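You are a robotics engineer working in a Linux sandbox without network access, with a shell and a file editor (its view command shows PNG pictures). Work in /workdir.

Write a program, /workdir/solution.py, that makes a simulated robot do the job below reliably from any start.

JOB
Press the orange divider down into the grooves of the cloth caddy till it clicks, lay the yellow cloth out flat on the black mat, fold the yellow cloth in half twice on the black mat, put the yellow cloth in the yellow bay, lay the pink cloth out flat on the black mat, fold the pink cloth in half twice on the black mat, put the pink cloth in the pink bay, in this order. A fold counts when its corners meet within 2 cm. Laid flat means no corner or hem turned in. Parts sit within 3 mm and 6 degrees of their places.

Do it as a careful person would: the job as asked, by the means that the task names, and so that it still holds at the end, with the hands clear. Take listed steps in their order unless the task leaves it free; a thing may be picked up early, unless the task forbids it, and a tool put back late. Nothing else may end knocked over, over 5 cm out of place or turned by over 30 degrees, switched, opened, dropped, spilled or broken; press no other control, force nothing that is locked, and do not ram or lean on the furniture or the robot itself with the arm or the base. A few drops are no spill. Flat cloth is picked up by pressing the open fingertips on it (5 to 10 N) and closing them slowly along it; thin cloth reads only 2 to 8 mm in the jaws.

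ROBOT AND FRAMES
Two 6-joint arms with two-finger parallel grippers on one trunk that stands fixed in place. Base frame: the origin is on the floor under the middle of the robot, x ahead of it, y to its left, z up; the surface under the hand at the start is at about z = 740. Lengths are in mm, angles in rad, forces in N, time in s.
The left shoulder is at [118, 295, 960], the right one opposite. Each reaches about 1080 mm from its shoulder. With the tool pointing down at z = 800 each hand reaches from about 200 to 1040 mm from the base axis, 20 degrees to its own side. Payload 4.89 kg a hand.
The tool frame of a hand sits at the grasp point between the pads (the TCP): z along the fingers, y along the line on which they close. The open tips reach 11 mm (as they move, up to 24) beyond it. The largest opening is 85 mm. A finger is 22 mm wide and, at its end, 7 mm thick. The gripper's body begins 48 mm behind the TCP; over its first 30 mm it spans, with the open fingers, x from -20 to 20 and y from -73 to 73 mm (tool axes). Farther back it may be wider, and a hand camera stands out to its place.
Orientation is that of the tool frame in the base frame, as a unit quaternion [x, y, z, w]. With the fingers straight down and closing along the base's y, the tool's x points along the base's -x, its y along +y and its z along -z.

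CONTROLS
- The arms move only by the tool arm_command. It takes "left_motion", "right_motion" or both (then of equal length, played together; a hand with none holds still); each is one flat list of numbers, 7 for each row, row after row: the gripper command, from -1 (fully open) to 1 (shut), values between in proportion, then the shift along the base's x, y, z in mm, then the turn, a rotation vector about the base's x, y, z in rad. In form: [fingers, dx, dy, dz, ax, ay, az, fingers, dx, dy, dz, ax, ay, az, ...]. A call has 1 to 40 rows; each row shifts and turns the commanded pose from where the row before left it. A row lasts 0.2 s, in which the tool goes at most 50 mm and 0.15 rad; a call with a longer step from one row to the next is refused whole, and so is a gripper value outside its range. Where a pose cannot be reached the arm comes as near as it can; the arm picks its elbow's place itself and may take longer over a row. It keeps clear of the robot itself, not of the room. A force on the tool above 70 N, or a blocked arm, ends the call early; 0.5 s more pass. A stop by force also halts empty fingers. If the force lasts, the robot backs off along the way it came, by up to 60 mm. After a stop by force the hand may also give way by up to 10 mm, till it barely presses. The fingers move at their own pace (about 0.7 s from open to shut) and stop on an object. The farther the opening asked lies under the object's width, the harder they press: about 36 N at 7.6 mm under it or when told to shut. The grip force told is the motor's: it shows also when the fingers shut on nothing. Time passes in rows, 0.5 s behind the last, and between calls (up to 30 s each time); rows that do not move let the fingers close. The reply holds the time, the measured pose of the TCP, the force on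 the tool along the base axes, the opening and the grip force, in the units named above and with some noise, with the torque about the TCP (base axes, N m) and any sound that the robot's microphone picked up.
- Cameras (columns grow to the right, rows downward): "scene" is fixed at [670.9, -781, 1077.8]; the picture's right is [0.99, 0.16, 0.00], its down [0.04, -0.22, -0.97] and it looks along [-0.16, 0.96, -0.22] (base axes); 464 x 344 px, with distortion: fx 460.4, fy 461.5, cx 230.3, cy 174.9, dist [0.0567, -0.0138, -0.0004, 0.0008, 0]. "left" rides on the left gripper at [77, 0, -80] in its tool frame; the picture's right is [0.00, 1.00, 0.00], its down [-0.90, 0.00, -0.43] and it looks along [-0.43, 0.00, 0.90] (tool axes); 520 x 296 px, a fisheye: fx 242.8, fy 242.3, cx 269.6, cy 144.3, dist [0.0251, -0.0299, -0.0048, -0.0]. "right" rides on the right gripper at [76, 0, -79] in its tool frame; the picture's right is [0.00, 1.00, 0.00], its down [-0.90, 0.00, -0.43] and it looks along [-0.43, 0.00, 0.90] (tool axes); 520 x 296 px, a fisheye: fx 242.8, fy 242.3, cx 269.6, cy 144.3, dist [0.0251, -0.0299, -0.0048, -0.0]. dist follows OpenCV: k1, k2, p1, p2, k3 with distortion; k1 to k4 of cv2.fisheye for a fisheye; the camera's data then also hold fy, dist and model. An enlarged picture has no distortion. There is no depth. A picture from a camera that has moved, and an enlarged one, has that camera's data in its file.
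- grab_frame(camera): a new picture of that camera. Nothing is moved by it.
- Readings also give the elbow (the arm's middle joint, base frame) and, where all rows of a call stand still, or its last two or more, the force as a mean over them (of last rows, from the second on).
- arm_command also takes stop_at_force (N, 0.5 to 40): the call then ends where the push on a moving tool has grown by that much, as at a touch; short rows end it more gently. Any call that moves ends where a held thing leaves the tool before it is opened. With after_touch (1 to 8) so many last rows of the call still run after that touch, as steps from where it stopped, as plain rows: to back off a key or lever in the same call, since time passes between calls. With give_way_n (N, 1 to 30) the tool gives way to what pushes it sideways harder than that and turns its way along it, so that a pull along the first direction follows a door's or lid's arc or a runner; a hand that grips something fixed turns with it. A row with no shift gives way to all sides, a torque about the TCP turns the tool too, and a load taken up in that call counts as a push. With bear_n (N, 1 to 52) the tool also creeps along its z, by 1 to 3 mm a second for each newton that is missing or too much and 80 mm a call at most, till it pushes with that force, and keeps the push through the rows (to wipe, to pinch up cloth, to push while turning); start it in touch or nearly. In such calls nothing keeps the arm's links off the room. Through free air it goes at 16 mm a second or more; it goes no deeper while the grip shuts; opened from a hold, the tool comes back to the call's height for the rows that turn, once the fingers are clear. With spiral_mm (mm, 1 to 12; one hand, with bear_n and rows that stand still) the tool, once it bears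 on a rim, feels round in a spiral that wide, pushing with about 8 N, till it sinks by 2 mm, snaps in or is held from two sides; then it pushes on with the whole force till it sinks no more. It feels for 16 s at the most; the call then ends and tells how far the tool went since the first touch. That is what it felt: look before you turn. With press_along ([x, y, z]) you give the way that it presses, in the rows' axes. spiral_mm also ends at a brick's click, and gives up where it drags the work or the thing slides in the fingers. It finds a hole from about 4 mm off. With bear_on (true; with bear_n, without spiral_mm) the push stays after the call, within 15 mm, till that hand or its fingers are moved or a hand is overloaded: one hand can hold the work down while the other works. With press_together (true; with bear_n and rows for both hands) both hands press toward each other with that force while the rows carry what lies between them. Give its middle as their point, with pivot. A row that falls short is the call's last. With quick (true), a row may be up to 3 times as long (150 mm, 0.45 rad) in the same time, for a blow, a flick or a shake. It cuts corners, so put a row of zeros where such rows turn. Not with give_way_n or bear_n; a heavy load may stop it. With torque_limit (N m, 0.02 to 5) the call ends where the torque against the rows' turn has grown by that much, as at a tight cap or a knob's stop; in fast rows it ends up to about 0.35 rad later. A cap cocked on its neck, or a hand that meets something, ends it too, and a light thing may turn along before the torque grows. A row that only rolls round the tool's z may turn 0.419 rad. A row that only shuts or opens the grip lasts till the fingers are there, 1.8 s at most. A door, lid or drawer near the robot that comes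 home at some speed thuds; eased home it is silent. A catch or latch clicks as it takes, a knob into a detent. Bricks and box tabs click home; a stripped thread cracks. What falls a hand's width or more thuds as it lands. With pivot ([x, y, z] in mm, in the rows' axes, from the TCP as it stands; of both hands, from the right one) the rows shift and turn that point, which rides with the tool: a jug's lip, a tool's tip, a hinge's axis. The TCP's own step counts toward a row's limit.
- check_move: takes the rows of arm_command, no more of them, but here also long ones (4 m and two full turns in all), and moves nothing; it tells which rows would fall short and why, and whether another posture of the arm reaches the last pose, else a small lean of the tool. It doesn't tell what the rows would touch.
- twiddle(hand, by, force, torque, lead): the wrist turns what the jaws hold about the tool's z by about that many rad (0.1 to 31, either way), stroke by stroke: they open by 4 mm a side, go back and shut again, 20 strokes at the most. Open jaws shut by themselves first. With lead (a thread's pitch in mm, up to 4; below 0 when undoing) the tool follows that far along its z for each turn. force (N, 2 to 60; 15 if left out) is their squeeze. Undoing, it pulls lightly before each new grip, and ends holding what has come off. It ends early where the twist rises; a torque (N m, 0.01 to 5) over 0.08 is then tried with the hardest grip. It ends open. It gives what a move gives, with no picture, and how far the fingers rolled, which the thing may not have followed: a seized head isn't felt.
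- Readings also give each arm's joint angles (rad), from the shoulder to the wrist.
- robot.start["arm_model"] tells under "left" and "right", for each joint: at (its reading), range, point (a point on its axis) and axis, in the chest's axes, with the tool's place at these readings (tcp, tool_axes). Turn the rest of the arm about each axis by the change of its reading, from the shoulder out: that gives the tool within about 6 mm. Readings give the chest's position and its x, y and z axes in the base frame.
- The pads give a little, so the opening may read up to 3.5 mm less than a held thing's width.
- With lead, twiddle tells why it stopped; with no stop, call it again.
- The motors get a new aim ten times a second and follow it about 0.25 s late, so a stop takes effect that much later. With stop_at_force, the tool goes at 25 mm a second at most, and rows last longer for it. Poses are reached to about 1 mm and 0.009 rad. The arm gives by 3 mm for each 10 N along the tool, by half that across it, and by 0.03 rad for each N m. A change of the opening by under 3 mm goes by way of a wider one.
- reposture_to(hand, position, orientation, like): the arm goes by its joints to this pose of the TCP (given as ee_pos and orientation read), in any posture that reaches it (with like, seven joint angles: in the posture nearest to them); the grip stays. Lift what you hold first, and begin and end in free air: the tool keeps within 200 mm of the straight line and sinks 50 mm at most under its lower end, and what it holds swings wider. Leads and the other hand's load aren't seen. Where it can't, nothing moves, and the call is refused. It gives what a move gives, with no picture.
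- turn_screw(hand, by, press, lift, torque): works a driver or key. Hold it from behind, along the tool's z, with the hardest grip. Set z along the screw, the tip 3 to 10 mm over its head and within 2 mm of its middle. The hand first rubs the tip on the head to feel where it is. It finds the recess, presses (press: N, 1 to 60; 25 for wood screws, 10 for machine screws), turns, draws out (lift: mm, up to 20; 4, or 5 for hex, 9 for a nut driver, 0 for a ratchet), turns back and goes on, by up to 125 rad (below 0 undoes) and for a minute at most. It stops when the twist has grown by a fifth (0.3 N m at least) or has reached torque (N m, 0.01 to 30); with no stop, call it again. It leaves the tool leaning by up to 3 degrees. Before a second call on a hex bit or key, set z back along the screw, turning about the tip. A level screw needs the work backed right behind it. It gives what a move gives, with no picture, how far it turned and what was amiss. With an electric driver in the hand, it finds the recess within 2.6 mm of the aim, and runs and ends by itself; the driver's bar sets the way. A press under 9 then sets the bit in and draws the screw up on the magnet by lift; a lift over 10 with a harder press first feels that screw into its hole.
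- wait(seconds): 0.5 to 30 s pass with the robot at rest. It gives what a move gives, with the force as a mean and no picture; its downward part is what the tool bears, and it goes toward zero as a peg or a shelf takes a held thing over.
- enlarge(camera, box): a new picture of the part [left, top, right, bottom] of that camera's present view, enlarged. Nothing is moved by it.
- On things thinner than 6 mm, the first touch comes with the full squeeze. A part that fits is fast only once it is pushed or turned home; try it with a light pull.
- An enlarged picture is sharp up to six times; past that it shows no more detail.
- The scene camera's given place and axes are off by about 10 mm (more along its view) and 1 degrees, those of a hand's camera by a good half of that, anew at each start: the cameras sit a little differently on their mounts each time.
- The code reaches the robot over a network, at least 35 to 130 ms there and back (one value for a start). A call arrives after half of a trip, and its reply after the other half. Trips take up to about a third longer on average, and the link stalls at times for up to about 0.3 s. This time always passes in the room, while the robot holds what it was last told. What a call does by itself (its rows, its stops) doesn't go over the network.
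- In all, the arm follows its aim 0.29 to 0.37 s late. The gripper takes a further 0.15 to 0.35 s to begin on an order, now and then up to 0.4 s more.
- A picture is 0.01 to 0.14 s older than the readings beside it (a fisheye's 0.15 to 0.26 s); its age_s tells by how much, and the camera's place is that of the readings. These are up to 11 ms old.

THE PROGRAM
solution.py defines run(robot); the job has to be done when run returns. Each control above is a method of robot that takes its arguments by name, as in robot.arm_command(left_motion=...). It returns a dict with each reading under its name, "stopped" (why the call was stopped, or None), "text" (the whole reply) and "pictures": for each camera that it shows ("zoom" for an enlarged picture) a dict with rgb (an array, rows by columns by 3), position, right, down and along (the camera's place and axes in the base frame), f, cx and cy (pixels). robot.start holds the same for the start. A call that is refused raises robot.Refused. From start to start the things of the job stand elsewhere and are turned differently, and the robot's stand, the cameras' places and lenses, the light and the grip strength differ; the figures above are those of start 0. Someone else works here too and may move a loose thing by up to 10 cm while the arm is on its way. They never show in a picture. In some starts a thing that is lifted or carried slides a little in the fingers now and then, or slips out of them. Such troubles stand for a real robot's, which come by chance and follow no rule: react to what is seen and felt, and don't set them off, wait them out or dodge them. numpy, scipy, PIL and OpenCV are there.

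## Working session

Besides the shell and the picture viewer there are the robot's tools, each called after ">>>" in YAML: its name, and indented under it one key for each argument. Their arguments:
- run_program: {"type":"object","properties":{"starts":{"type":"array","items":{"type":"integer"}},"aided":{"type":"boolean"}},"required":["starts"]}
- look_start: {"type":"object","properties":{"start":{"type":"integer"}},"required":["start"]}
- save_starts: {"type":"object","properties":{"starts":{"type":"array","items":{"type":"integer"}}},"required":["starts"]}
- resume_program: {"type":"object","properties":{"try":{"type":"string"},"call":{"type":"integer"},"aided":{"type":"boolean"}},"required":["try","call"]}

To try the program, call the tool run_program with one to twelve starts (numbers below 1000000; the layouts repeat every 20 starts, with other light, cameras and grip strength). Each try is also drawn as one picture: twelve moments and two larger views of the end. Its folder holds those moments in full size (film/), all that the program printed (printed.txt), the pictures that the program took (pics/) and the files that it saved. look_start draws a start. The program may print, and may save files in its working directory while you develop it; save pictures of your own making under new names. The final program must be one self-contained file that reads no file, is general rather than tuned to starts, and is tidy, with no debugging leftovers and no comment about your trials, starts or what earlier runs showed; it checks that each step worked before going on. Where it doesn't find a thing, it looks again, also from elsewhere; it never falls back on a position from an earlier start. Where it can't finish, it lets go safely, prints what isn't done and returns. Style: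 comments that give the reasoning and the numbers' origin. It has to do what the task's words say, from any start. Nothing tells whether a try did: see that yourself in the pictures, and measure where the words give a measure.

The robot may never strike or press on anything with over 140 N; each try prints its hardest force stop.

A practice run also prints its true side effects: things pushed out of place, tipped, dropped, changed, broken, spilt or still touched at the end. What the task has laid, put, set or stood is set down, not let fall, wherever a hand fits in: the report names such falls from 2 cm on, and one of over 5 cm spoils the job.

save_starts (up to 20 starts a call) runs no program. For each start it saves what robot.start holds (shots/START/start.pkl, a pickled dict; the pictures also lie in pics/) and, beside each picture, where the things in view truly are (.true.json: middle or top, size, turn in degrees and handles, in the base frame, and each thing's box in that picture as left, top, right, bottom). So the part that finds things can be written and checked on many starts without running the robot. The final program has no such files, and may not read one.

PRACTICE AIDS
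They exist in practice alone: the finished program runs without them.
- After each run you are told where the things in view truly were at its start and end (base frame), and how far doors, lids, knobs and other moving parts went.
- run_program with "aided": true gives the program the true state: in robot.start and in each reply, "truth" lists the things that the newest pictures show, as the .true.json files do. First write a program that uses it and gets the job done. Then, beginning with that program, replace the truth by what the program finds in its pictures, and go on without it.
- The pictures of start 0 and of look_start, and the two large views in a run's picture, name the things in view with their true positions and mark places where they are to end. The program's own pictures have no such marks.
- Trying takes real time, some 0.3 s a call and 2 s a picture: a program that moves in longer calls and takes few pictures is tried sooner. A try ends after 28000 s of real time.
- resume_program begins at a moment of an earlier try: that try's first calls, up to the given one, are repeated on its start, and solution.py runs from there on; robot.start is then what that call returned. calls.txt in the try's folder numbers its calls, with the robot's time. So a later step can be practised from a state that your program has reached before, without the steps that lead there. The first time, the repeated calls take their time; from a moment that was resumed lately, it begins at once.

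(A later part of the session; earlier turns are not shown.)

View /workdir/dev/m.png

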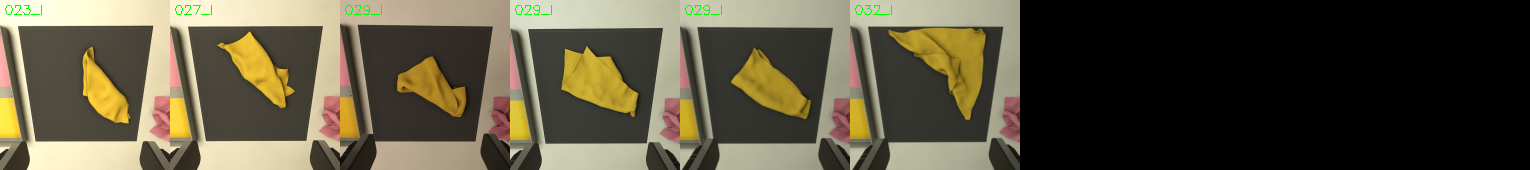

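```bash
cd /workdir/dev && wc -l src/*.py && cat src/a_motion.py src/b_camera.py
```

```text
  232 src/a_motion.py
  147 src/b_camera.py
  188 src/c_survey.py
  100 src/d_bench.py
  202 src/e_divider.py
   81 src/f_outline.py
   72 src/g_pinch.py
  148 src/h_spread.py
   83 src/i_fold.py
   53 src/j_bay.py
 1306 total
import itertools
import math
from collections import namedtuple

import cv2
import numpy as np
from scipy import ndimage
from scipy.optimize import least_squares
from scipy.spatial.transform import Rotation

# ----------------------------------------------------------------------------------------------
# Geometry
# ----------------------------------------------------------------------------------------------

HANDS = ("left", "right")
UP = np.array([0.0, 0.0, 1.0])
WIDE_OPEN = 85.0
Pose = namedtuple("Pose", "p R")      # the TCP, and the tool's axes as the columns of a matrix


class Trouble(Exception):
    """A step went wrong; the caller looks again and repeats it, or gives up."""


def unit(v):
    return np.asarray(v, float) / (np.linalg.norm(v) + 1e-12)


def toward(angle):
    return np.array([math.cos(angle), math.sin(angle)])


def heading(v):
    return math.atan2(v[1], v[0])


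def across(v):
    """The level vector v turned a quarter turn to the left."""
    return np.array([-v[1], v[0]], float)


def wrap(angle, period=2 * math.pi):
    return (angle + period / 2) % period - period / 2


def at_height(xy, z):
    xy = np.asarray(xy, float)[..., :2]
    return np.concatenate([xy, np.full(xy.shape[:-1] + (1,), float(z))], axis=-1)


def turn(vector):
    return Rotation.from_rotvec(vector).as_matrix()


def leaning(lean):
    """The turn that swings downward fingers toward the level vector lean, by its length in rad."""
    return turn([lean[1], -lean[0], 0.0])


def tool_axes(yaw, lean=(0.0, 0.0)):
    """Fingers down with the camera looking toward yaw and the jaws closing across it, then leant."""
    return leaning(lean) @ turn(yaw * UP) @ np.diag([-1.0, 1.0, -1.0])


def raised(pose, by):
    return Pose(pose.p + by * UP, pose.R)


def tip_reach(opening):
    """How far the fingertips stand beyond the TCP.

    They swing on 57 mm links, from 11 mm when wide open to 24 mm when nearly shut."""
    sine = opening / 114.0 - 0.087
    return 11.0 + 53.7 * (math.sqrt(1 - sine * sine) - 0.7525)


def tip_pose(point, R, opening=0.0):
    """The pose that puts the middle of the fingertips over a point, their lowest edge at its height."""
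    # A tip is 22 mm wide and 7 mm thick, so one of its edges hangs lower when the tool leans.
    droop = 11.0 * abs(R[2, 0]) + (opening / 2 + 7.0) * abs(R[2, 1])
    return Pose(np.asarray(point, float) + droop * UP - tip_reach(opening) * R[:, 2], R)


# ----------------------------------------------------------------------------------------------
# Arms
# ----------------------------------------------------------------------------------------------

class Arms:
    """Moves one or both hands through poses, and keeps the latest readings."""

    ROW_TIME, ROW_TURN, MOST_ROWS = 0.2, 0.14, 40       # just inside arm_command's limits

    def __init__(self, robot):
        self.robot = robot
        self.reading = robot.start
        self.model = robot.start["arm_model"]
        self.chest = np.array(robot.start["chest position"], float)
        self.aim = {hand: self.pose(hand) for hand in HANDS}
        self.opening = {hand: WIDE_OPEN for hand in HANDS}
        self.felt = {hand: np.zeros(3) for hand in HANDS}       # the force during the last move
        self.heard = []
        self.at_rest = True

    def pose(self, hand):
        return Pose(np.array(self.reading[hand + "_ee_pos"], float),
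                    Rotation.from_quat(self.reading[hand + "_orientation"]).as_matrix())

    def tip(self, hand):
        p, R = self.pose(hand)
        return p + tip_reach(self.width(hand)) * R[:, 2]

    def width(self, hand):
        return float(self.reading[hand + "_width"])

    def holds(self, hand):
        return self.opening[hand] == 0.0 and self.width(hand) > 0.8     # shut on nothing, the jaws read under 0.5 mm

    def force(self, hand):
        return np.array(self.reading.get(hand + "_mean force", self.reading[hand + "_ft_force"]), float)

    def shoulder(self, hand):
        return self.chest + np.array(self.model[hand]["point"][0], float)

    def bearing(self, hand, point):
        """The heading from the arm's first axis to a point; the wrist rolls 2.7 rad either way of it."""
        return heading(np.asarray(point)[:2] - self.shoulder(hand)[:2])

    def slack(self, hand, pose):
        """How far the arm is from being stretched straight at a pose, in mm.

        Lengths from arm_model: upper arm 425, forearm 392, sideways offset 134, wrist link 100,
        and 242 from the wrist to the TCP."""
        fingers = pose.R[:, 2]
        wrist = pose.p - 242.0 * fingers - self.shoulder(hand)
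        offset = math.asin(min(1.0, 134.0 / np.linalg.norm(wrist[:2])))
        ahead = toward(heading(wrist) + (offset if hand == "left" else -offset))
        link = unit(np.cross(fingers, at_height(across(ahead), 0)))
        return 817.0 - np.linalg.norm(wrist - 100.0 * link)

    def play(self, rows, **options):
        """Sends rows, given as {hand: [(opening, shift, turn), ...]}; returns why it stopped, or None."""
        count = len(next(iter(rows.values())))
        for first in range(0, count, self.MOST_ROWS):
            motions = {}
            for hand, its_rows in rows.items():
                flat = []
                for opening, shift, spin in its_rows[first:first + self.MOST_ROWS]:
                    flat += [1 - 2 * opening / WIDE_OPEN, *shift, *spin]
                    self.aim[hand] = Pose(self.aim[hand].p + shift, turn(spin) @ self.aim[hand].R)
                    self.opening[hand] = opening
                motions[hand + "_motion"] = [float(value) for value in flat]
            self.at_rest = False
            try:
                self._keep(self.robot.arm_command(**motions, **options))
                stopped = self.reading["stopped"]
                self.felt = {hand: self.force(hand) for hand in HANDS}
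            finally:
                self._recover_aims(rows, 0.0 if options else 2.0)
            if stopped:
                return stopped
        return None

    def settle(self):
        """Waits out the arm's lag and a picture's age, so that the next picture matches the readings."""
        if not self.at_rest:
            self._keep(self.robot.wait(seconds=0.6))
            self.at_rest = True

    def _keep(self, reading):
        self.reading = reading
        if reading.get("heard"):
            self.heard.append(str(reading["heard"]))

    def _recover_aims(self, hands, tolerance):
        # Rows are steps from the commanded pose. Where the robot has changed that by itself, it is
        # found again from the pose at rest and the arm's give: 0.3 mm/N along the tool, half across.
        def astray(hand):
            return np.linalg.norm(self.pose(hand).p - self.aim[hand].p) > tolerance or twisted(hand)

        def twisted(hand):
            return Rotation.from_matrix(self.pose(hand).R @ self.aim[hand].R.T).magnitude() > 0.02

        if any(astray(hand) for hand in hands):
            self.settle()
        for hand in filter(astray, hands):
            (p, R), force = self.pose(hand), self.force(hand)
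            if np.linalg.norm(force) > 3.0:                 # below that it is sensor noise
                p = p - R @ (np.array([0.15, 0.15, 0.3]) * (R.T @ force))
            self.aim[hand] = Pose(p, R if twisted(hand) else self.aim[hand].R)

    def rows_through(self, paths, speed, opening=None):
        """Rows that take the hands through their lists of poses in step with each other."""
        rows = {hand: [] for hand in paths}
        here = {hand: self.aim[hand] for hand in paths}
        for goals in zip(*paths.values()):
            legs = {hand: (goal.p - here[hand].p, Rotation.from_matrix(goal.R @ here[hand].R.T).as_rotvec())
                    for hand, goal in zip(paths, goals)}
            count = max(max(1, math.ceil(np.linalg.norm(shift) / (speed * self.ROW_TIME)),
                            math.ceil(np.linalg.norm(spin) / self.ROW_TURN)) for shift, spin in legs.values())
            for hand, (shift, spin) in legs.items():
                jaws = self.opening[hand] if opening is None else opening
                rows[hand] += [(jaws, shift / count, spin / count)] * count
            here = dict(zip(paths, goals))
        return rows

    def follow(self, paths, speed=220.0, opening=None):
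        """Moves through {hand: [pose, ...]} at speed mm/s and makes sure that the hands got there."""
        for _ in range(2):
            stopped = self.play(self.rows_through(paths, speed, opening))
            if stopped:
                raise Trouble(stopped)
            paths = {hand: path[-1:] for hand, path in paths.items()}
            short = [hand for hand, path in paths.items() if np.linalg.norm(self.pose(hand).p - path[0].p) > 8.0]
            if not short:
                return
            if np.linalg.norm(self.felt[short[0]]) > 8.0:
                break
        raise Trouble(f"the {short[0]} hand fell short of its goal")

    def go(self, goals, speed=220.0, opening=None):
        self.follow({hand: [goal] for hand, goal in goals.items()}, speed, opening)

    def go_exactly(self, goals, speed=220.0, opening=None):
        """Also takes out the millimetre or two by which the arm misses a pose."""
        self.go(goals, speed, opening)
        self._recover_aims(goals, 0.0)
        self.go(goals)

    def stand(self, hands, openings, **options):
        """Rows that move the fingers alone, through a list of openings."""
        zero = np.zeros(3)
        return self.play({hand: [(opening, zero, zero) for opening in openings] for hand in hands}, **options)


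# ----------------------------------------------------------------------------------------------
# Cameras
# ----------------------------------------------------------------------------------------------

def told_axes(picture):
    return np.column_stack([picture[name] for name in ("right", "down", "along")])


class View:
    """A picture from a hand camera, with the geometry to go between its pixels and the base frame."""

    def __init__(self, picture, mount, tool, opening):
        self.picture, self.tool, self.opening = picture, tool, opening
        self.rgb = picture["rgb"]
        self.focal = np.array([picture["f"], picture.get("fy", picture["f"])], float)
        self.centre = np.array([picture["cx"], picture["cy"]], float)
        self.remount(mount)

    def remount(self, mount):
        """mount holds the way from the TCP to the camera (mm) and its twist (rad), in its told axes."""
        self.mount, told = mount, told_axes(self.picture)
        self.place = self.tool.p + told @ mount[:3]
        self.axes = told @ turn(mount[3:])

    def pixels(self, points):
        local = (np.asarray(points, float) - self.place) @ self.axes
        side, depth = local[..., :2], local[..., 2:]
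        if self.picture.get("model") != "fisheye":
            return self.centre + self.focal * side / np.maximum(depth, 1e-3)
        radius = np.linalg.norm(side, axis=-1, keepdims=True) + 1e-9
        angle = np.minimum(np.arctan2(radius, depth), 1.3)      # the lens law turns back beyond its rim
        law = 1 + sum(k * angle ** (2 * n + 2) for n, k in enumerate(self.picture["dist"]))
        return self.centre + self.focal * side * angle * law / radius

    def rays(self, pixels):
        """Lines of sight of an enlarged picture, which has no distortion."""
        return at_height((np.asarray(pixels, float) - self.centre) / self.focal, 1.0) @ self.axes.T

    def on_plane(self, pixels, z):
        rays = self.rays(pixels)
        return (self.place + rays * (z - self.place[2]) / rays[..., 2:])[..., :2]

    def unblocked(self):
        """The pixels that show the room rather than this hand's own gripper or the lens's rim."""
        free = np.ones(self.rgb.shape[:2], np.uint8)
        half, tip = self.opening / 2, tip_reach(self.opening)
        # Boxes in the tool frame, a few mm larger than the fingers, their links and the body.
        boxes = [((-42, 42), (-45, 45), (-75, -42))]
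        for side in (-1, 1):
            boxes.append(((-16, 16), (side * (half - 5), side * (half + 20)), (-30, tip + 5)))
            boxes.append(((-25, 25), (side * (half - 15), side * 80), (-75, tip - 32)))
        for box in boxes:
            corners = np.array(list(itertools.product(*(np.linspace(*span, 3) for span in box))))
            outline = np.clip(self.pixels(self.tool.p + corners @ self.tool.R.T), -9999, 9999)
            cv2.fillConvexPoly(free, cv2.convexHull(outline.astype(np.int32)), 0)
        if self.picture.get("model") == "fisheye":
            rows, columns = np.indices(free.shape)
            free[np.hypot(columns - self.centre[0], rows - self.centre[1]) > self.focal[0]] = 0
        return free > 0


class Plan:
    """A view redrawn as a map of a level plane: columns run along x and rows along y."""

    def __init__(self, view, z, middle, half, cell=1.0):
        self.view, self.z, self.cell = view, z, cell
        self.origin = np.asarray(middle, float)[:2] - half
        count = int(2 * half / cell) + 1
        cells = np.stack(np.meshgrid(np.arange(count), np.arange(count)), axis=-1)
        source = view.pixels(at_height(self.points(cells), z)).astype(np.float32)
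        self.rgb = cv2.remap(view.rgb, source, None, cv2.INTER_LINEAR)
        self.seen = cv2.remap(view.unblocked().astype(np.uint8) * 255, source, None, cv2.INTER_LINEAR) == 255

    def points(self, cells):
        return self.origin + self.cell * np.asarray(cells, float)

    def cells(self, points):
        return (np.asarray(points, float)[..., :2] - self.origin) / self.cell

    def sample(self, image, points):
        return sample(image, self.cells(points))


def sample(image, pixels):
    """An image's values between its pixels; zero outside it."""
    pixels = np.asarray(pixels, float)
    flat = pixels.reshape(-1, 2)
    values = ndimage.map_coordinates(np.asarray(image, np.float32), [flat[:, 1], flat[:, 0]], order=1)
    return values.reshape(pixels.shape[:-1])


class Eyes:
    """Takes pictures with the hand cameras."""

    # The open fingers hide the picture's lower part; the middle of the rest lies 13 degrees
    # from the fingers' direction, so an upright hand looks down at that slant.
    SLANT = math.radians(13)

    def __init__(self, robot, arms):
        self.robot, self.arms = robot, arms
        self.mount, self.first = {}, {}
        for hand in HANDS:
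            picture = robot.grab_frame(camera=hand)["pictures"][hand]
            way = told_axes(picture).T @ (picture["position"] - arms.pose(hand).p)
            self.mount[hand] = np.concatenate([way, np.zeros(3)])
            self.first[hand] = self._view(hand, picture)

    def _view(self, hand, picture):
        return View(picture, self.mount[hand], self.arms.pose(hand), self.arms.width(hand))

    def wide(self, hand):
        self.arms.settle()
        return self._view(hand, self.robot.grab_frame(camera=hand)["pictures"][hand])

    def expected(self, hand, tool):
        """The geometry of the whole fisheye view as it would be from a tool pose."""
        first = self.first[hand]
        swing = tool.R @ first.tool.R.T
        picture = dict(first.picture, **{name: swing @ first.picture[name] for name in ("right", "down", "along")})
        return View(picture, self.mount[hand], tool, self.arms.width(hand))

    def close_up(self, hand, points):
        """An enlarged picture that takes in the given points."""
        self.arms.settle()
        whole = self.expected(hand, self.arms.pose(hand))
        pixels = whole.pixels(points)
        size = np.array(whole.rgb.shape[1::-1])
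        # The enlarged picture is square and takes its scale from the box's width.
        side = np.minimum(max(np.ptp(pixels, axis=0).max(), 80), size)
        low = np.clip((pixels.min(axis=0) + pixels.max(axis=0) - side) / 2, 0, size - side)
        reply = self.robot.enlarge(camera=hand, box=[int(value) for value in (*low, *(low + side))])
        return self._view(hand, reply["pictures"]["zoom"])

    def pose_to_see(self, hand, point, yaw, distance, slant=SLANT):
        """The tool pose whose camera sees a point from that far, looking toward yaw and down at a slant."""
        R = tool_axes(yaw, (slant - self.SLANT) * toward(yaw))
        sight = at_height(math.sin(slant) * toward(yaw), -math.cos(slant))
        first = self.first[hand]
        return Pose(point - distance * sight - R @ first.tool.R.T @ (first.place - first.tool.p), R)


def square(middle, half, yaw=0.0):
    """The corners of a level square or rectangle, anticlockwise."""
    corners = np.array([[-1, -1], [1, -1], [1, 1], [-1, 1]]) * half
    return np.asarray(middle, float)[:2] + corners @ np.array([toward(yaw), across(toward(yaw))])
```

```bash
cd /workdir/dev && cat src/c_survey.py src/d_bench.py
```

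```text
# ----------------------------------------------------------------------------------------------
# Colours, the mat and the caddy
# ----------------------------------------------------------------------------------------------

TABLE_GUESS = 740.0     # from the task's words; the calibration measures it
CLOTHS = ("yellow", "pink")
# Lowest and highest hue (degrees) and least saturation, once the table is made neutral grey.
# Bare wood has nearly the hue of the yellow, but a saturation of only 0.5.
COLOURS = {"yellow": (34, 58, 0.55), "pink": (-38, 2, 0.22), "orange": (13, 29, 0.5)}
# Where bright light clips the red channel, a hue drifts away from red and the colour pales.
OVEREXPOSED = {"yellow": (40, 64, 0.52), "pink": (-64, -8, 0.1), "orange": (13, 52, 0.28)}
Rectangle = namedtuple("Rectangle", "middle half yaw")


def neutral_colour(view):
    """The camera's colour cast. Most of what lies before the robot is white, grey or black."""
    plan = Plan(view, TABLE_GUESS, view.tool.p, 350, 5)
    rgb = plan.rgb[plan.seen].astype(float)
    rgb = rgb[(rgb.max(axis=1) < 250) & (rgb.min(axis=1) > 25)]
    return np.median(rgb / rgb.mean(axis=1, keepdims=True), axis=0)


def balanced(rgb, neutral):
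    """Takes out the cast. All channels are cut off at one level, so that overexposed white stays white."""
    return cv2.GaussianBlur(np.minimum(rgb / neutral, 255 / neutral.max()).astype(np.float32), (0, 0), 0.6)


def colour_mask(rgb, neutral, colour):
    def within(lowest, highest, least):
        return ((hue - lowest) % 360 < highest - lowest) & (saturation > least) & (value > 20)

    hue, saturation, value = cv2.split(cv2.cvtColor(balanced(rgb, neutral), cv2.COLOR_RGB2HSV))
    return within(*COLOURS[colour]) | within(*OVEREXPOSED[colour]) & (rgb[..., 0] > 248)


def colourfulness(rgb, neutral):
    return np.ptp(balanced(rgb, neutral), axis=2)


def blobs(mask, least):
    """The connected parts of a mask that have at least so many pixels, the largest first."""
    count, labels, stats, _ = cv2.connectedComponentsWithStats(mask.astype(np.uint8))
    sizes = stats[:, cv2.CC_STAT_AREA]
    return [labels == n for n in sorted(range(1, count), key=lambda n: -sizes[n]) if sizes[n] >= least]


def box_round(plan, mask):
    """The smallest rectangle round a mask, and the share of it that the mask fills."""
    middle, size, degrees = cv2.minAreaRect(np.argwhere(mask)[:, ::-1].astype(np.float32))
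    size = np.array(size) + 1
    return Rectangle(plan.points(middle), size * plan.cell / 2, math.radians(degrees)), mask.sum() / size.prod()


def whole_table(view, z=TABLE_GUESS):
    return Plan(view, z, view.tool.p[:2] + [150, 0], 650, 3.0)


def spot_mat(view, neutral):
    """The black mat, roughly: a dark grey rectangle with room for a spread cloth."""
    plan = whole_table(view)
    _, saturation, value = cv2.split(cv2.cvtColor(balanced(plan.rgb, neutral), cv2.COLOR_RGB2HSV))
    dark = plan.seen & (saturation < 0.2) & (value < 0.5 * np.percentile(value[plan.seen], 75))
    # Opening cuts off the narrow shadows that may join it.
    for blob in blobs(cv2.morphologyEx(dark.astype(np.uint8), cv2.MORPH_OPEN, np.ones((15, 15))), 9000):
        box, fill = box_round(plan, blob)
        if fill > 0.85 and 160 < box.half.min() and box.half.max() < 260:
            return box
    return None


def spot_floors(view, neutral, colour):
    """What may be a bay's floor: an evenly coloured square, unlike a wrinkled cloth."""
    plan = whole_table(view)
    value = balanced(plan.rgb, neutral).max(axis=2)
    for blob in blobs(colour_mask(plan.rgb, neutral, colour) & plan.seen, 1500):
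        box, fill = box_round(plan, blob)
        inner = value[ndimage.binary_erosion(blob, iterations=4)]
        if fill > 0.88 and 55 < box.half.min() and box.half.max() < 100 and inner.std() < 0.08 * inner.mean():
            yield box


def spot_bays(view, neutral):
    """The empty caddy, roughly: a yellow and a pink floor side by side."""
    for yellow, pink in itertools.product(*(spot_floors(view, neutral, colour) for colour in CLOTHS)):
        if abs(np.linalg.norm(yellow.middle - pink.middle) - 2 * Caddy.PATCH_OFFSET) < 30:
            return Caddy((yellow.middle + pink.middle) / 2, heading(yellow.middle - pink.middle))
    return None


class Caddy:
    """Where the caddy stands. Its axis points from the pink bay to the yellow one; the grooves lie across its middle."""

    HALF = np.array([198.0, 99.0])      # outside, along and across the axis
    FLOOR, RIM = 4.0, 40.0              # heights over the table
    BAY_OFFSET, BAY_HALF = 98.0, 94.0   # from the caddy's middle to a bay's middle; half a bay's inside
    PATCH_OFFSET, PATCH_HALF = 100.0, 80.0      # the same for the coloured patch on a bay's floor

    def __init__(self, middle, yaw):
        self.middle, self.yaw = np.asarray(middle, float), yaw

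    def outward(self, colour):
        return toward(self.yaw) * (1 if colour == "yellow" else -1)

    def bay(self, colour):
        return self.middle + self.BAY_OFFSET * self.outward(colour)

    def moved_to(self, colour, floor):
        """The caddy shifted, and turned as little as may be, so that a bay's floor lies on a square."""
        turned = Caddy(self.middle, self.yaw + wrap(floor.yaw - self.yaw, math.pi / 2))
        return Caddy(floor.middle - self.PATCH_OFFSET * turned.outward(colour), turned.yaw)


def edge_pixels(view, image, box, z, search):
    """For each side of a level rectangle, the pixels near it where the image rises most going inward."""
    corners, free = square(*box), view.unblocked()
    offsets = np.arange(-search, search + 0.01, 0.2)
    sides = []
    for start, end in zip(corners, np.roll(corners, -1, axis=0)):
        inward = across(unit(end - start))
        stations = start + np.linspace(0.06, 0.94, 45)[:, None] * (end - start)
        scans = view.pixels(at_height(stations[:, None] + offsets[:, None] * inward, z))
        rise = ndimage.gaussian_filter1d(sample(image, scans), 4, axis=1, order=1, mode="nearest")
        good = (sample(free, scans).min(axis=1) > 0.99) & (rise.max(axis=1) > 0.8)
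        sides.append(scans[np.arange(len(scans)), rise.argmax(axis=1)][good])
    return sides


def edge_errors(view, sides, box, z):
    """How far those pixels, laid on the plane, miss the rectangle's sides, in mm."""
    corners = square(*box)
    return np.concatenate([(view.on_plane(pixels, z) - start) @ across(unit(end - start))
                           for pixels, start, end in zip(sides, corners, np.roll(corners, -1, axis=0))])


def fit_edges(views, images, layout, guess, z, calibrate):
    """Fits the level rectangles that layout(values) gives to their edges in views of one camera.

    With calibrate the camera's mount is fitted too: only the true one makes the edges fall in the
    same place from every side and distance. Returns the values and the mount."""
    def misses(values):
        for view in views:
            view.remount(values[count:] if calibrate else told)
        return np.concatenate([edge_errors(view, sides, box, z) for view, found in zip(views, edges)
                               for sides, box in zip(found, layout(values))])

    def errors(values):
        # The task puts the mount within about 6 mm and 0.01 rad of the told one.
        return np.concatenate([misses(values), 0.3 * (views[0].mount - told) / np.repeat([6.0, 0.01], 3)])

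    count, told = len(guess), views[0].mount
    values = np.concatenate([guess, told if calibrate else []])
    # First as wide as an uncalibrated camera may be off, then narrowly and deaf to stray edges.
    for search, loss in ((19.0, "soft_l1"), (6.0, "cauchy"), (3.0, "cauchy")):
        edges = [[edge_pixels(view, image, box, z, search) for box in layout(values)]
                 for view, image in zip(views, images)]
        if len(misses(values)) < 60 * len(views):
            raise Trouble("too little of the outline is in sight")
        values = least_squares(errors, values, loss=loss, f_scale=search / 5, x_scale="jac", max_nfev=60).x
        typical = np.percentile(np.abs(misses(values)), 80)
    log("fit_edges", values[:count], views[0].mount[:3] - told[:3], 1000 * views[0].mount[3:], typical)
    if typical > 1.2:
        raise Trouble("the outline does not fit")
    return values[:count], views[0].mount


def fit_mat(views, mat, table):
    """The mat's exact place and the camera's mount, from views of the bare mat from several sides."""
    def layout(values):
        return [Rectangle(values[:2], values[2:4], values[4])]

    images = [-view.rgb.mean(axis=2) for view in views]
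    values, mount = fit_edges(views, images, layout, [*mat.middle, *mat.half, mat.yaw], table, True)
    return layout(values)[0], mount


def fit_caddy(views, neutral, caddy, table, empty=CLOTHS):
    """The caddy's exact place from its empty bays' floors; from three views or more also the camera's mount."""
    def layout(values):
        placed, scale = Caddy(values[:2], values[2]), values[3]
        return [Rectangle(placed.middle + scale * Caddy.PATCH_OFFSET * placed.outward(colour),
                          scale * Caddy.PATCH_HALF, placed.yaw) for colour in empty]

    images = [colourfulness(view.rgb, neutral) for view in views]
    values, mount = fit_edges(views, images, layout, [*caddy.middle, caddy.yaw, 1.0], table + Caddy.FLOOR,
                              len(views) >= 3)
    return Caddy(values[:2], values[2]), mount


class Bench:
    """The workplace as the robot has found it: table height, mat and caddy."""

    def __init__(self, robot):
        self.arms = Arms(robot)
        self.eyes = Eyes(robot, self.arms)
        self.neutral = {hand: neutral_colour(self.eyes.first[hand]) for hand in HANDS}
        self.table = TABLE_GUESS
        self.mat = self.caddy = None

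    def over(self, xy, height):
        return at_height(xy, self.table + height)

    def reach(self, hand, xy, height, yaw, lean=(0.0, 0.0), opening=0.0):
        """The pose with the fingertips there; at the rim of the arm's reach they lean outward as needed."""
        outward = toward(self.arms.bearing(hand, xy))
        for more in np.arange(0.0, 0.8, 0.04):
            pose = tip_pose(self.over(xy, height), tool_axes(yaw, lean + more * outward), opening)
            if self.arms.slack(hand, pose) > 10.0:
                break
        return pose

    def park(self, hand):
        """Takes a hand out of the other's way: first sideways at a safe height, as the arms may overlap."""
        side = 1 if hand == "left" else -1
        rest = Pose(self.over(self.arms.shoulder(hand)[:2] + [370, 220], 260), tool_axes(-0.6 * side))
        p, R = self.arms.aim[hand]
        if np.linalg.norm(p - rest.p) > 5:
            high = at_height(p, max(p[2], self.table + 135))        # the fingertips clear the divider
            aside = at_height((p + rest.p) / 2, high[2])
            self.arms.follow({hand: [Pose(high, R), Pose(aside, R), rest]})

    def face(self, hand, point, yaw, distance, slant=Eyes.SLANT):
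        """Turns a hand's camera on a point, from nearer the shoulder if that is all the arm can do."""
        pose = self.eyes.pose_to_see(hand, point, yaw, distance, slant)
        while self.arms.slack(hand, pose) < 15.0:
            pose = Pose(pose.p + 10.0 * unit(self.arms.shoulder(hand) - pose.p), pose.R)
        self.arms.go({hand: pose}, opening=WIDE_OPEN)

    def look(self, hand, xy, half, yaw, distance, slant=Eyes.SLANT):
        """An enlarged picture of a square of the table."""
        self.face(hand, self.over(xy, 0), yaw, distance, slant)
        return self.eyes.close_up(hand, self.over(square(xy, half, yaw), 0))

    def search(self, hand, spot, name, first=250):
        """Looks over the table on the hand's side, from one place after another, till spot finds the thing."""
        side = 1 if hand == "left" else -1
        for y, yaw in ((first, 0.0), (150, 0.0), (450, 0.0), (250, -0.7), (250, 0.7), (0, -0.4)):
            self.arms.go({hand: Pose(self.over([540, side * y], 440), tool_axes(side * yaw))}, opening=WIDE_OPEN)
            found = spot(self.eyes.wide(hand), self.neutral[hand])
            if found is not None:
                return found
        raise Trouble(f"the {name} is nowhere to be seen")

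    def survey_mat(self):
        """Finds the mat, feels the table's height on it and calibrates the left camera on its outline."""
        self.park("right")
        mat = self.search("left", spot_mat, "black mat")
        self.arms.go({"left": self.reach("left", mat.middle, 20, 0.0)}, opening=0.0)
        self.arms.play(self.arms.rows_through({"left": [raised(self.arms.aim["left"], -45)]}, 15), stop_at_force=3)
        self.arms.stand(["left"], [0.0] * 5, bear_n=4)
        self.table = self.arms.tip("left")[2] + 0.5         # the pads give that much
        log("table", self.table)
        self.arms.go({"left": raised(self.arms.aim["left"], 100)})
        # The whole mat from three sides fixes the camera's twist, a corner from close by its place.
        views = [self.look("left", mat.middle, mat.half.max() + 40, yaw, 520) for yaw in (1.5, 0.0, -1.5)]
        whole = [box for box in (spot_mat(view, self.neutral["left"]) for view in views) if box is not None] or [mat]
        mat = max(whole, key=lambda box: box.half.prod())._replace(middle=np.mean([box.middle for box in whole], axis=0))
        corner = min(square(mat.middle, 0.8 * mat.half, mat.yaw),
                     key=lambda xy: np.linalg.norm(xy - self.arms.shoulder("left")[:2]))
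        views += [self.look("left", corner, 110, yaw, 260, 0.5) for yaw in (-1.5, 0.0)]
        self.mat, self.eyes.mount["left"] = fit_mat(views, mat, self.table)

    def survey_caddy(self):
        """Finds the empty caddy and calibrates the right camera on its floor patches."""
        self.park("left")
        caddy = self.search("right", spot_bays, "cloth caddy", 50)
        views = [self.look("right", caddy.middle, 210, yaw, distance, slant)
                 for yaw, distance, slant in ((-1.2, 330, 0.1), (0.2, 470, 0.3), (1.6, 330, 0.4))]
        self.caddy, self.eyes.mount["right"] = fit_caddy(views, self.neutral["right"], caddy, self.table)

    def find_caddy_again(self, hand):
        caddy = self.search(hand, spot_bays, "cloth caddy", 50)
        view = self.look(hand, caddy.middle, 210, self.arms.bearing(hand, caddy.middle), 400, 0.1)
        self.caddy, _ = fit_caddy([view], self.neutral[hand], caddy, self.table)

    def find_bay_again(self, colour):
        """Measures an empty bay once more with the right camera: the caddy is loose and may have been moved."""
        def spot(view, neutral):
            found = (self.caddy.moved_to(colour, floor) for floor in spot_floors(view, neutral, colour))
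            return min(found, key=lambda caddy: np.linalg.norm(caddy.middle - self.caddy.middle), default=None)

        def from_above(caddy):      # from aside, the divider hides part of the floor
            return self.look("right", caddy.bay(colour), 120, 1.2, 380, 0.25)

        from_above(self.caddy)
        caddy = spot(self.eyes.wide("right"), self.neutral["right"]) or self.search("right", spot, f"{colour} bay", 50)
        self.caddy, _ = fit_caddy([from_above(caddy)], self.neutral["right"], caddy, self.table, [colour])
```

```bash
cd /workdir/dev && cat src/e_divider.py
```

```text
# ----------------------------------------------------------------------------------------------
# The divider
# ----------------------------------------------------------------------------------------------

# Its own frame: the origin in the middle of its lower edge, x along it, z toward the handle. It is
# a 188 x 3 x 50 mm plate under a 91 x 14 x 14 mm bar, whose rounded edges take 2.5 mm off the outline.
DIVIDER_CORNERS = np.array([*itertools.product((-94, 94), (-1.5, 1.5), (0, 50)),
                            *itertools.product((-45.5, 45.5), (-6.7, 6.7), (75, 86.5))])
BAR_HEIGHT, BAR_WIDTH = 82.0, 14.0
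COMPASS = np.array([toward(angle) for angle in np.linspace(0, 2 * math.pi, 48, endpoint=False)]).T


def placed(pose, points):
    return pose.p + np.asarray(points, float) @ pose.R.T


def spot_divider(view, neutral):
    """The divider, roughly: of the orange things of about its size the reddest, since wood can look orange too."""
    plan = whole_table(view, TABLE_GUESS + 50)
    hue = cv2.cvtColor(balanced(plan.rgb, neutral), cv2.COLOR_RGB2HSV)[..., 0]
    for blob in sorted(blobs(colour_mask(plan.rgb, neutral, "orange") & plan.seen, 120),
                       key=lambda blob: np.percentile(hue[blob], 20)):
        box, _ = box_round(plan, blob)
        if 40 < box.half.max() < 130 and box.half.min() < 60:      # seen edge on, only the bar shows
            return box.middle, box.yaw + math.pi / 2 * box.half.argmax()
    return None


def fit_divider(views, neutral, place, guess):
    """Fits the divider's pose, place(values), to how far its outline extends in every direction.

    Returns the pose and the mean miss in mm."""
    def errors(values):
        pose, misses = place(values), []
        for view, free, extents in zip(views, frees, seen):
            pixels = view.pixels(placed(pose, DIVIDER_CORNERS))
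            miss = (pixels @ COMPASS).max(axis=0) - extents
            # A corner that is out of sight may lie beyond what is seen of the outline.
            in_sight = sample(free, pixels[(pixels @ COMPASS).argmax(axis=0)])
            scale = np.linalg.norm(pose.p - view.place) / view.focal[0]
            misses.append(scale * np.where(miss > 0, miss * in_sight, miss))
        return np.concatenate(misses)

    frees, seen = [view.unblocked() for view in views], []
    for view in views:
        hull = cv2.convexHull(view.pixels(placed(place(np.asarray(guess, float)), DIVIDER_CORNERS)).astype(np.int32))
        expected = cv2.dilate(cv2.fillConvexPoly(np.zeros(view.rgb.shape[:2], np.uint8), hull, 1), np.ones((31, 31))) > 0
        mask = colour_mask(view.rgb, neutral, "orange")
        # Dilating joins the bar to the plate across their dark edges.
        parts = [blob & mask for blob in blobs(ndimage.binary_dilation(ndimage.binary_opening(mask), iterations=3), 200)]
        part = max(parts, key=lambda part: np.sum(part & expected), default=~expected)
        if not (part & expected).any():
            raise Trouble("the divider is not where it was seen")
        seen.append((np.argwhere(part)[:, ::-1] @ COMPASS).max(axis=0))
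    fit = least_squares(errors, guess, loss="soft_l1", x_scale="jac", max_nfev=60)
    log("fit_divider", fit.x, np.abs(fit.fun).mean())
    return place(fit.x), np.abs(fit.fun).mean()


class DividerJob:
    """The right hand takes the divider by its bar and presses it home, while the left one watches."""

    CARRY = Caddy.RIM + 32.0        # clears the rim even if the bar slides down to the fingertips

    def __init__(self, bench):
        self.bench, self.arms, self.eyes = bench, bench.arms, bench.eyes

    def standing(self, values):
        """Upright at x, y and yaw. The stand and the caddy hold it at the same height."""
        return Pose(self.bench.over(values, Caddy.FLOOR), turn(values[2] * UP))

    def seat(self):
        caddy = self.bench.caddy
        return self.standing([*caddy.middle, self.comfortable(caddy.middle, caddy.yaw + math.pi / 2)])

    def comfortable(self, xy, yaw):
        """Of the two yaws that lie along the divider, the one that looks away from the right shoulder."""
        bearing = self.arms.bearing("right", xy)
        return bearing + wrap(yaw - bearing, math.pi)

    def close_up(self, hand, pose, yaw, distance, slant=Eyes.SLANT):
        middle = placed(pose, [0, 0, 45])
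        self.bench.face(hand, middle, yaw, distance, slant)
        return self.eyes.close_up(hand, at_height(square(middle, 125, yaw), middle[2]))

    def find(self):
        xy, yaw = self.bench.search("right", spot_divider, "orange divider")
        guess = [*xy, self.comfortable(xy, yaw)]
        views = [self.close_up("right", self.standing(guess), guess[2] + aside, 300) for aside in (-0.9, 0.0)]
        pose, miss = fit_divider(views, self.bench.neutral["right"], self.standing, guess)
        if miss > 1.5:
            raise Trouble("the divider does not stand upright")
        return pose

    def take(self, pose):
        """Grips the bar from above, deep in the jaws so that a slide does not lose it, and draws it out."""
        grip = Pose(placed(pose, [0, 0, BAR_HEIGHT - 5]), pose.R @ tool_axes(0.0))
        self.arms.go({"right": raised(grip, 50)}, opening=60.0)
        view = self.eyes.wide("right")
        along_bar = placed(pose, [[x, y, BAR_HEIGHT + 6] for x in (-35, 0, 35) for y in (-2, 2)])
        if sample(colour_mask(view.rgb, self.bench.neutral["right"], "orange"), view.pixels(along_bar)).min() < 0.5:
            raise Trouble("the divider has been moved")
        self.arms.go_exactly({"right": grip}, speed=80)
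        self.arms.stand(["right"], [BAR_WIDTH + 8, 0.0])
        self.check_grip()
        self.arms.go({"right": raised(grip, self.CARRY)}, speed=60)
        return Pose((pose.p - grip.p) @ grip.R, grip.R.T @ pose.R)

    def check_grip(self):
        if abs(self.arms.width("right") - BAR_WIDTH) > 4.0:
            raise Trouble("the divider is not in the hand")

    @staticmethod
    def tool_for(pose, held):
        """The tool pose that brings the divider to a pose; held is its pose in the tool frame."""
        R = pose.R @ held.R.T
        return Pose(pose.p - R @ held.p, R)

    def watch(self, held):
        """Measures with the left camera how the divider sits in the jaws; it can only slide in its own plane."""
        def slid(values):
            return Pose(placed(pose, [values[0], 0, values[1]]), pose.R @ turn([0, values[2], 0]))

        self.arms.settle()
        tool = self.arms.pose("right")
        pose = Pose(placed(tool, held.p), tool.R @ held.R)
        view = self.close_up("left", pose, heading(pose.R[:, 0]) - 1.8, 400, 0.9)
        self.check_grip()
        found, _ = fit_divider([view], self.bench.neutral["left"], slid, [0.0, 0.0, 0.0])
        # This view is good to about 2 mm, so a smaller change is more likely its own error.
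        if np.abs(placed(found, DIVIDER_CORNERS) - placed(pose, DIVIDER_CORNERS)).max() < 3.0:
            return held
        return Pose((found.p - tool.p) @ tool.R, tool.R.T @ found.R)

    def enter(self, home):
        """Lowers the plate into both grooves, which leave it about 2 mm of play either way.

        Where an end lands on the rim, the torque tells which one, and the next try is further from it."""
        along, side = self.seat().R[:, 0], self.seat().R[:, 1]
        shift = 0.0
        for aside in (0.0, 0.0, 0.0, 2.0, -2.0):
            over = Pose(home.p + shift * along + aside * side + (Caddy.RIM + 1) * UP, home.R)
            self.arms.go({"right": Pose(at_height(self.arms.aim["right"].p, over.p[2]), over.R)}, speed=80)
            self.arms.go_exactly({"right": over})
            self.check_grip()
            self.arms.play(self.arms.rows_through({"right": [raised(over, -22)]}, 10), stop_at_force=5)
            self.arms.stand(["right"], [0.0] * 8, bear_n=4)
            if self.arms.pose("right").p[2] < over.p[2] - 14:
                return
            torque = np.array(self.arms.reading["right_wrist_torque"], float)
            log("RIM", torque, self.arms.force("right"))
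            shift = np.clip(shift - 1.8 * np.sign(torque @ np.cross(along, UP)), -3.6, 3.6)
        raise Trouble("the divider does not enter the grooves")

    def press_home(self, home):
        self.arms.heard.clear()
        depth = self.arms.aim["right"].p[2] - home.p[2]
        self.arms.play(self.arms.rows_through({"right": [raised(self.arms.aim["right"], -depth)]}, 25), stop_at_force=8)
        for force in (28, 40):
            self.arms.stand(["right"], [0.0] * 10, bear_n=force)
            log("DIVIDER", self.arms.heard, self.arms.pose("right").p - home.p)
            if any("snap" in sound or "click" in sound for sound in self.arms.heard):
                return
        raise Trouble("the divider did not click")

    def insert(self, held):
        """Tries until it clicks; between tries the hand steps aside so that the caddy can be measured again."""
        aside = self.arms.aim["right"]
        for tries_left in (2, 1, 0):
            self.arms.go({"right": raised(self.tool_for(self.seat(), held), self.CARRY)}, speed=120)
            held = self.watch(held)
            home = self.tool_for(self.seat(), held)
            try:
                self.enter(home)
                return self.press_home(home)
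            except Trouble as trouble:
                log("TROUBLE", trouble)
                self.check_grip()
                if not tries_left:
                    raise
            p, R = self.arms.aim["right"]
            self.arms.follow({"right": [Pose(at_height(p, aside.p[2]), R), aside]}, speed=60)
            self.bench.find_caddy_again("left")

    def let_go(self):
        self.arms.stand(["right"], [50.0])
        self.arms.go({"right": raised(self.arms.aim["right"], 70)}, speed=120)
        self.bench.park("left")

    def run(self):
        for tries_left in (2, 1, 0):
            try:
                self.insert(self.take(self.find()))
                return
            except Trouble as trouble:
                log("TROUBLE", trouble)
                if not tries_left:
                    raise
            finally:
                self.let_go()
```

```bash
cd /workdir/dev && cat src/f_outline.py src/g_pinch.py
```

```text
# ----------------------------------------------------------------------------------------------
# Seeing a cloth
# ----------------------------------------------------------------------------------------------

CLOTH_SIDE = 300.0
CLOTH_DIAGONAL = CLOTH_SIDE * math.sqrt(2)


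class Outline:
    """The outline of a cloth on the table, anticlockwise."""

    def __init__(self, plan, blob):
        contour = max(cv2.findContours(blob.astype(np.uint8), cv2.RETR_EXTERNAL, cv2.CHAIN_APPROX_NONE)[0], key=len)
        self.plan = plan
        self.mask = cv2.drawContours(np.zeros(blob.shape, np.uint8), [contour], 0, 1, -1) > 0
        self.points = plan.points(contour[::-1, 0])
        self.inside = plan.points(np.argwhere(self.mask)[:, ::-1])
        self.area = len(self.inside) * plan.cell ** 2
        self.middle = self.inside.mean(axis=0)
        self.whole = not (self.mask & ~ndimage.binary_erosion(plan.seen, iterations=2)).any()

    def corners(self):
        """The cloth's four corners, anticlockwise: the points that span the most area, right angles preferred."""
        vertices = cv2.approxPolyDP(self.points.astype(np.float32), 2.0, True)[:, 0].astype(float)
        if len(vertices) < 4:
            raise Trouble("the cloth shows no four corners")
        likeness = np.array([self.squareness(vertex) for vertex in vertices])
        choices = np.array(list(itertools.combinations(np.sort(np.argsort(-likeness)[:24]), 4)))
        first, second = (vertices[choices[:, n + 2]] - vertices[choices[:, n]] for n in (0, 1))
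        areas = first[:, 0] * second[:, 1] - first[:, 1] * second[:, 0]
        apart = np.linalg.norm(vertices[choices] - vertices[np.roll(choices, 1, axis=1)], axis=2).min(axis=1) > 50
        return vertices[choices[np.argmax(apart * areas * np.prod(0.7 + 0.3 * likeness[choices], axis=1))]]

    def squareness(self, point):
        """1 where the outline makes a clean right angle, falling toward 0 for blunt or pointed pleats."""
        misses = [(self.wedge(point, radius)[1] - math.pi / 2) / 0.5 for radius in (12.0, 26.0)]
        return math.exp(-np.sum(np.square(misses)))

    def wedge(self, corner, radius=30.0):
        """The direction in which the cloth lies from a corner, and the angle that it fills there."""
        near = self.inside[np.linalg.norm(self.inside - corner, axis=1) < radius]
        cells = radius / self.plan.cell      # the cells along the wedge's two sides count half
        return unit(near.mean(axis=0) - corner), 2 * (len(near) - cells) / cells ** 2

    def farthest(self, point, way, band):
        """From a point, straight along a way to as far as the cloth reaches within band mm to either side."""
        offsets = self.points - point
        within = np.abs(offsets @ across(way)) < band
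        if not within.any():
            raise Trouble("the cloth is not where it was expected")
        return point + way * (offsets[within] @ way).max()

    def tip(self, way, depth):
        """The outermost point along a way, sideways in the middle of the cloth's last so many mm."""
        end = (self.points @ way).max()
        middle = self.inside[self.inside @ way > end - depth].mean(axis=0)
        return middle + (end - middle @ way) * way

    def breadth(self, way):
        """How long the side is that faces a way, with every ply that shows there."""
        side = self.points[self.points @ way > (self.points @ way).max() - 30]
        return np.ptp(side @ across(way))


def cloth_outline(plan, neutral, colour, caddy=None, least=3000.0):
    """The largest patch of a colour, of at least so many mm2; the caddy with its coloured floors is left out."""
    mask = colour_mask(plan.rgb, neutral, colour) & plan.seen
    if caddy is not None:
        footprint = plan.cells(square(caddy.middle, Caddy.HALF + 5, caddy.yaw))
        mask = cv2.fillConvexPoly(mask.astype(np.uint8), footprint.round().astype(np.int32), 0) > 0
    if not mask.any():
        return None
    # Against the black mat a blurred edge keeps its hue far out; its colourfulness fades at the true edge.
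    strength = colourfulness(plan.rgb, neutral)
    mask &= strength > 0.4 * np.median(strength[mask])
    # Closing bridges the dark lines between plies and in creases.
    bridge = cv2.getStructuringElement(cv2.MORPH_ELLIPSE, (2 * int(2.5 / plan.cell) + 1,) * 2)
    found = blobs(cv2.morphologyEx(mask.astype(np.uint8), cv2.MORPH_CLOSE, bridge), least / plan.cell ** 2)
    return Outline(plan, found[0]) if found else None


# ----------------------------------------------------------------------------------------------
# Holding a cloth
# ----------------------------------------------------------------------------------------------

Grip = namedtuple("Grip", "xy yaw lean")
UPRIGHT = np.zeros(2)
DOWN = [0, 0, -1]


class Pinch:
    """Hands that hold a cloth together. Their moves are given for the point midway between them."""

    def __init__(self, bench, grips):
        self.bench, self.arms, self.grips = bench, bench.arms, grips
        self.hands = list(grips)
        self.middle = np.mean([grip.xy for grip in grips.values()], axis=0)

    def poses(self, middle, height, leans=None, opening=0.0):
        """The height may differ between the hands, as {hand: height}; leans are added to those of the grips."""
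        heights = height if isinstance(height, dict) else dict.fromkeys(self.hands, height)
        return {hand: self.bench.reach(hand, grip.xy - self.middle + middle, heights[hand], grip.yaw,
                                       grip.lean + (leans or {}).get(hand, UPRIGHT), opening)
                for hand, grip in self.grips.items()}

    def hover(self, opening, height=45.0):
        """The left hand goes first: it comes from looking at the cloth, across the right one's way."""
        high = self.poses(self.middle, 115, opening=opening)
        for hand in sorted(self.hands):
            self.arms.go({hand: high[hand]}, opening=opening)
        self.arms.go_exactly(self.poses(self.middle, height, opening=opening))

    def gather(self, opening, force):
        """Presses the open fingertips on the cloth and closes them along it."""
        self.arms.go(self.poses(self.middle, 4, opening=opening), speed=100)
        self.arms.stand(self.hands, [opening] * 7, bear_n=force, press_along=DOWN)
        # The tips come forward as they close; wide jaws close in steps of 2.5 mm of that, for the arm to give way.
        steps = [step for step in (78.0, 70.0, 61.0, 50.0, 36.0, 0.0) if step < opening - 5]
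        self.arms.stand(self.hands, steps, bear_n=force, press_along=DOWN)
        self.arms.stand(self.hands, [0.0])
        log("PINCH", *[f"{self.arms.width(hand):.1f}" for hand in sorted(self.hands)])
        self.check()

    def check(self):
        if not all(self.arms.holds(hand) for hand in self.hands):
            raise Trouble("the cloth is not in the hand")

    def move(self, stations, speed=130.0, opening=0.0):
        """Moves through stations given as (middle, height) or (middle, height, leans)."""
        poses = [self.poses(*station, opening=opening) for station in stations]
        self.arms.follow({hand: [pose[hand] for pose in poses] for hand in self.hands}, speed)

    def carry(self, stations, speed=130.0):
        self.move(stations, speed)
        self.check()

    def lay_out(self, way, depth):
        """Lets a cloth that hangs so deep land, draws it out along a way till the hands are at their grips, and lets go."""
        # The hands travel 50 mm farther than they sink, which pulls out the end that lands first.
        self.carry([(self.middle - (depth + 50) * way, depth + 20)], 180)
        self.carry([(self.middle - (0.7 * depth + 20) * way, 0.7 * depth), (self.middle - 0.2 * depth * way, 0.15 * depth),
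                    (self.middle, 6)])
        self.withdraw(36.0)

    def withdraw(self, opening, back=30.0, up=70.0):
        """Opens, and draws the fingers out along their own direction so that they do not hook the cloth."""
        self.arms.stand(self.hands, [opening])
        out = {hand: Pose(self.arms.aim[hand].p - back * self.arms.aim[hand].R[:, 2], self.arms.aim[hand].R)
               for hand in self.hands}
        self.arms.go(out, 60)
        self.arms.go({hand: raised(pose, up) for hand, pose in out.items()}, 120)
```

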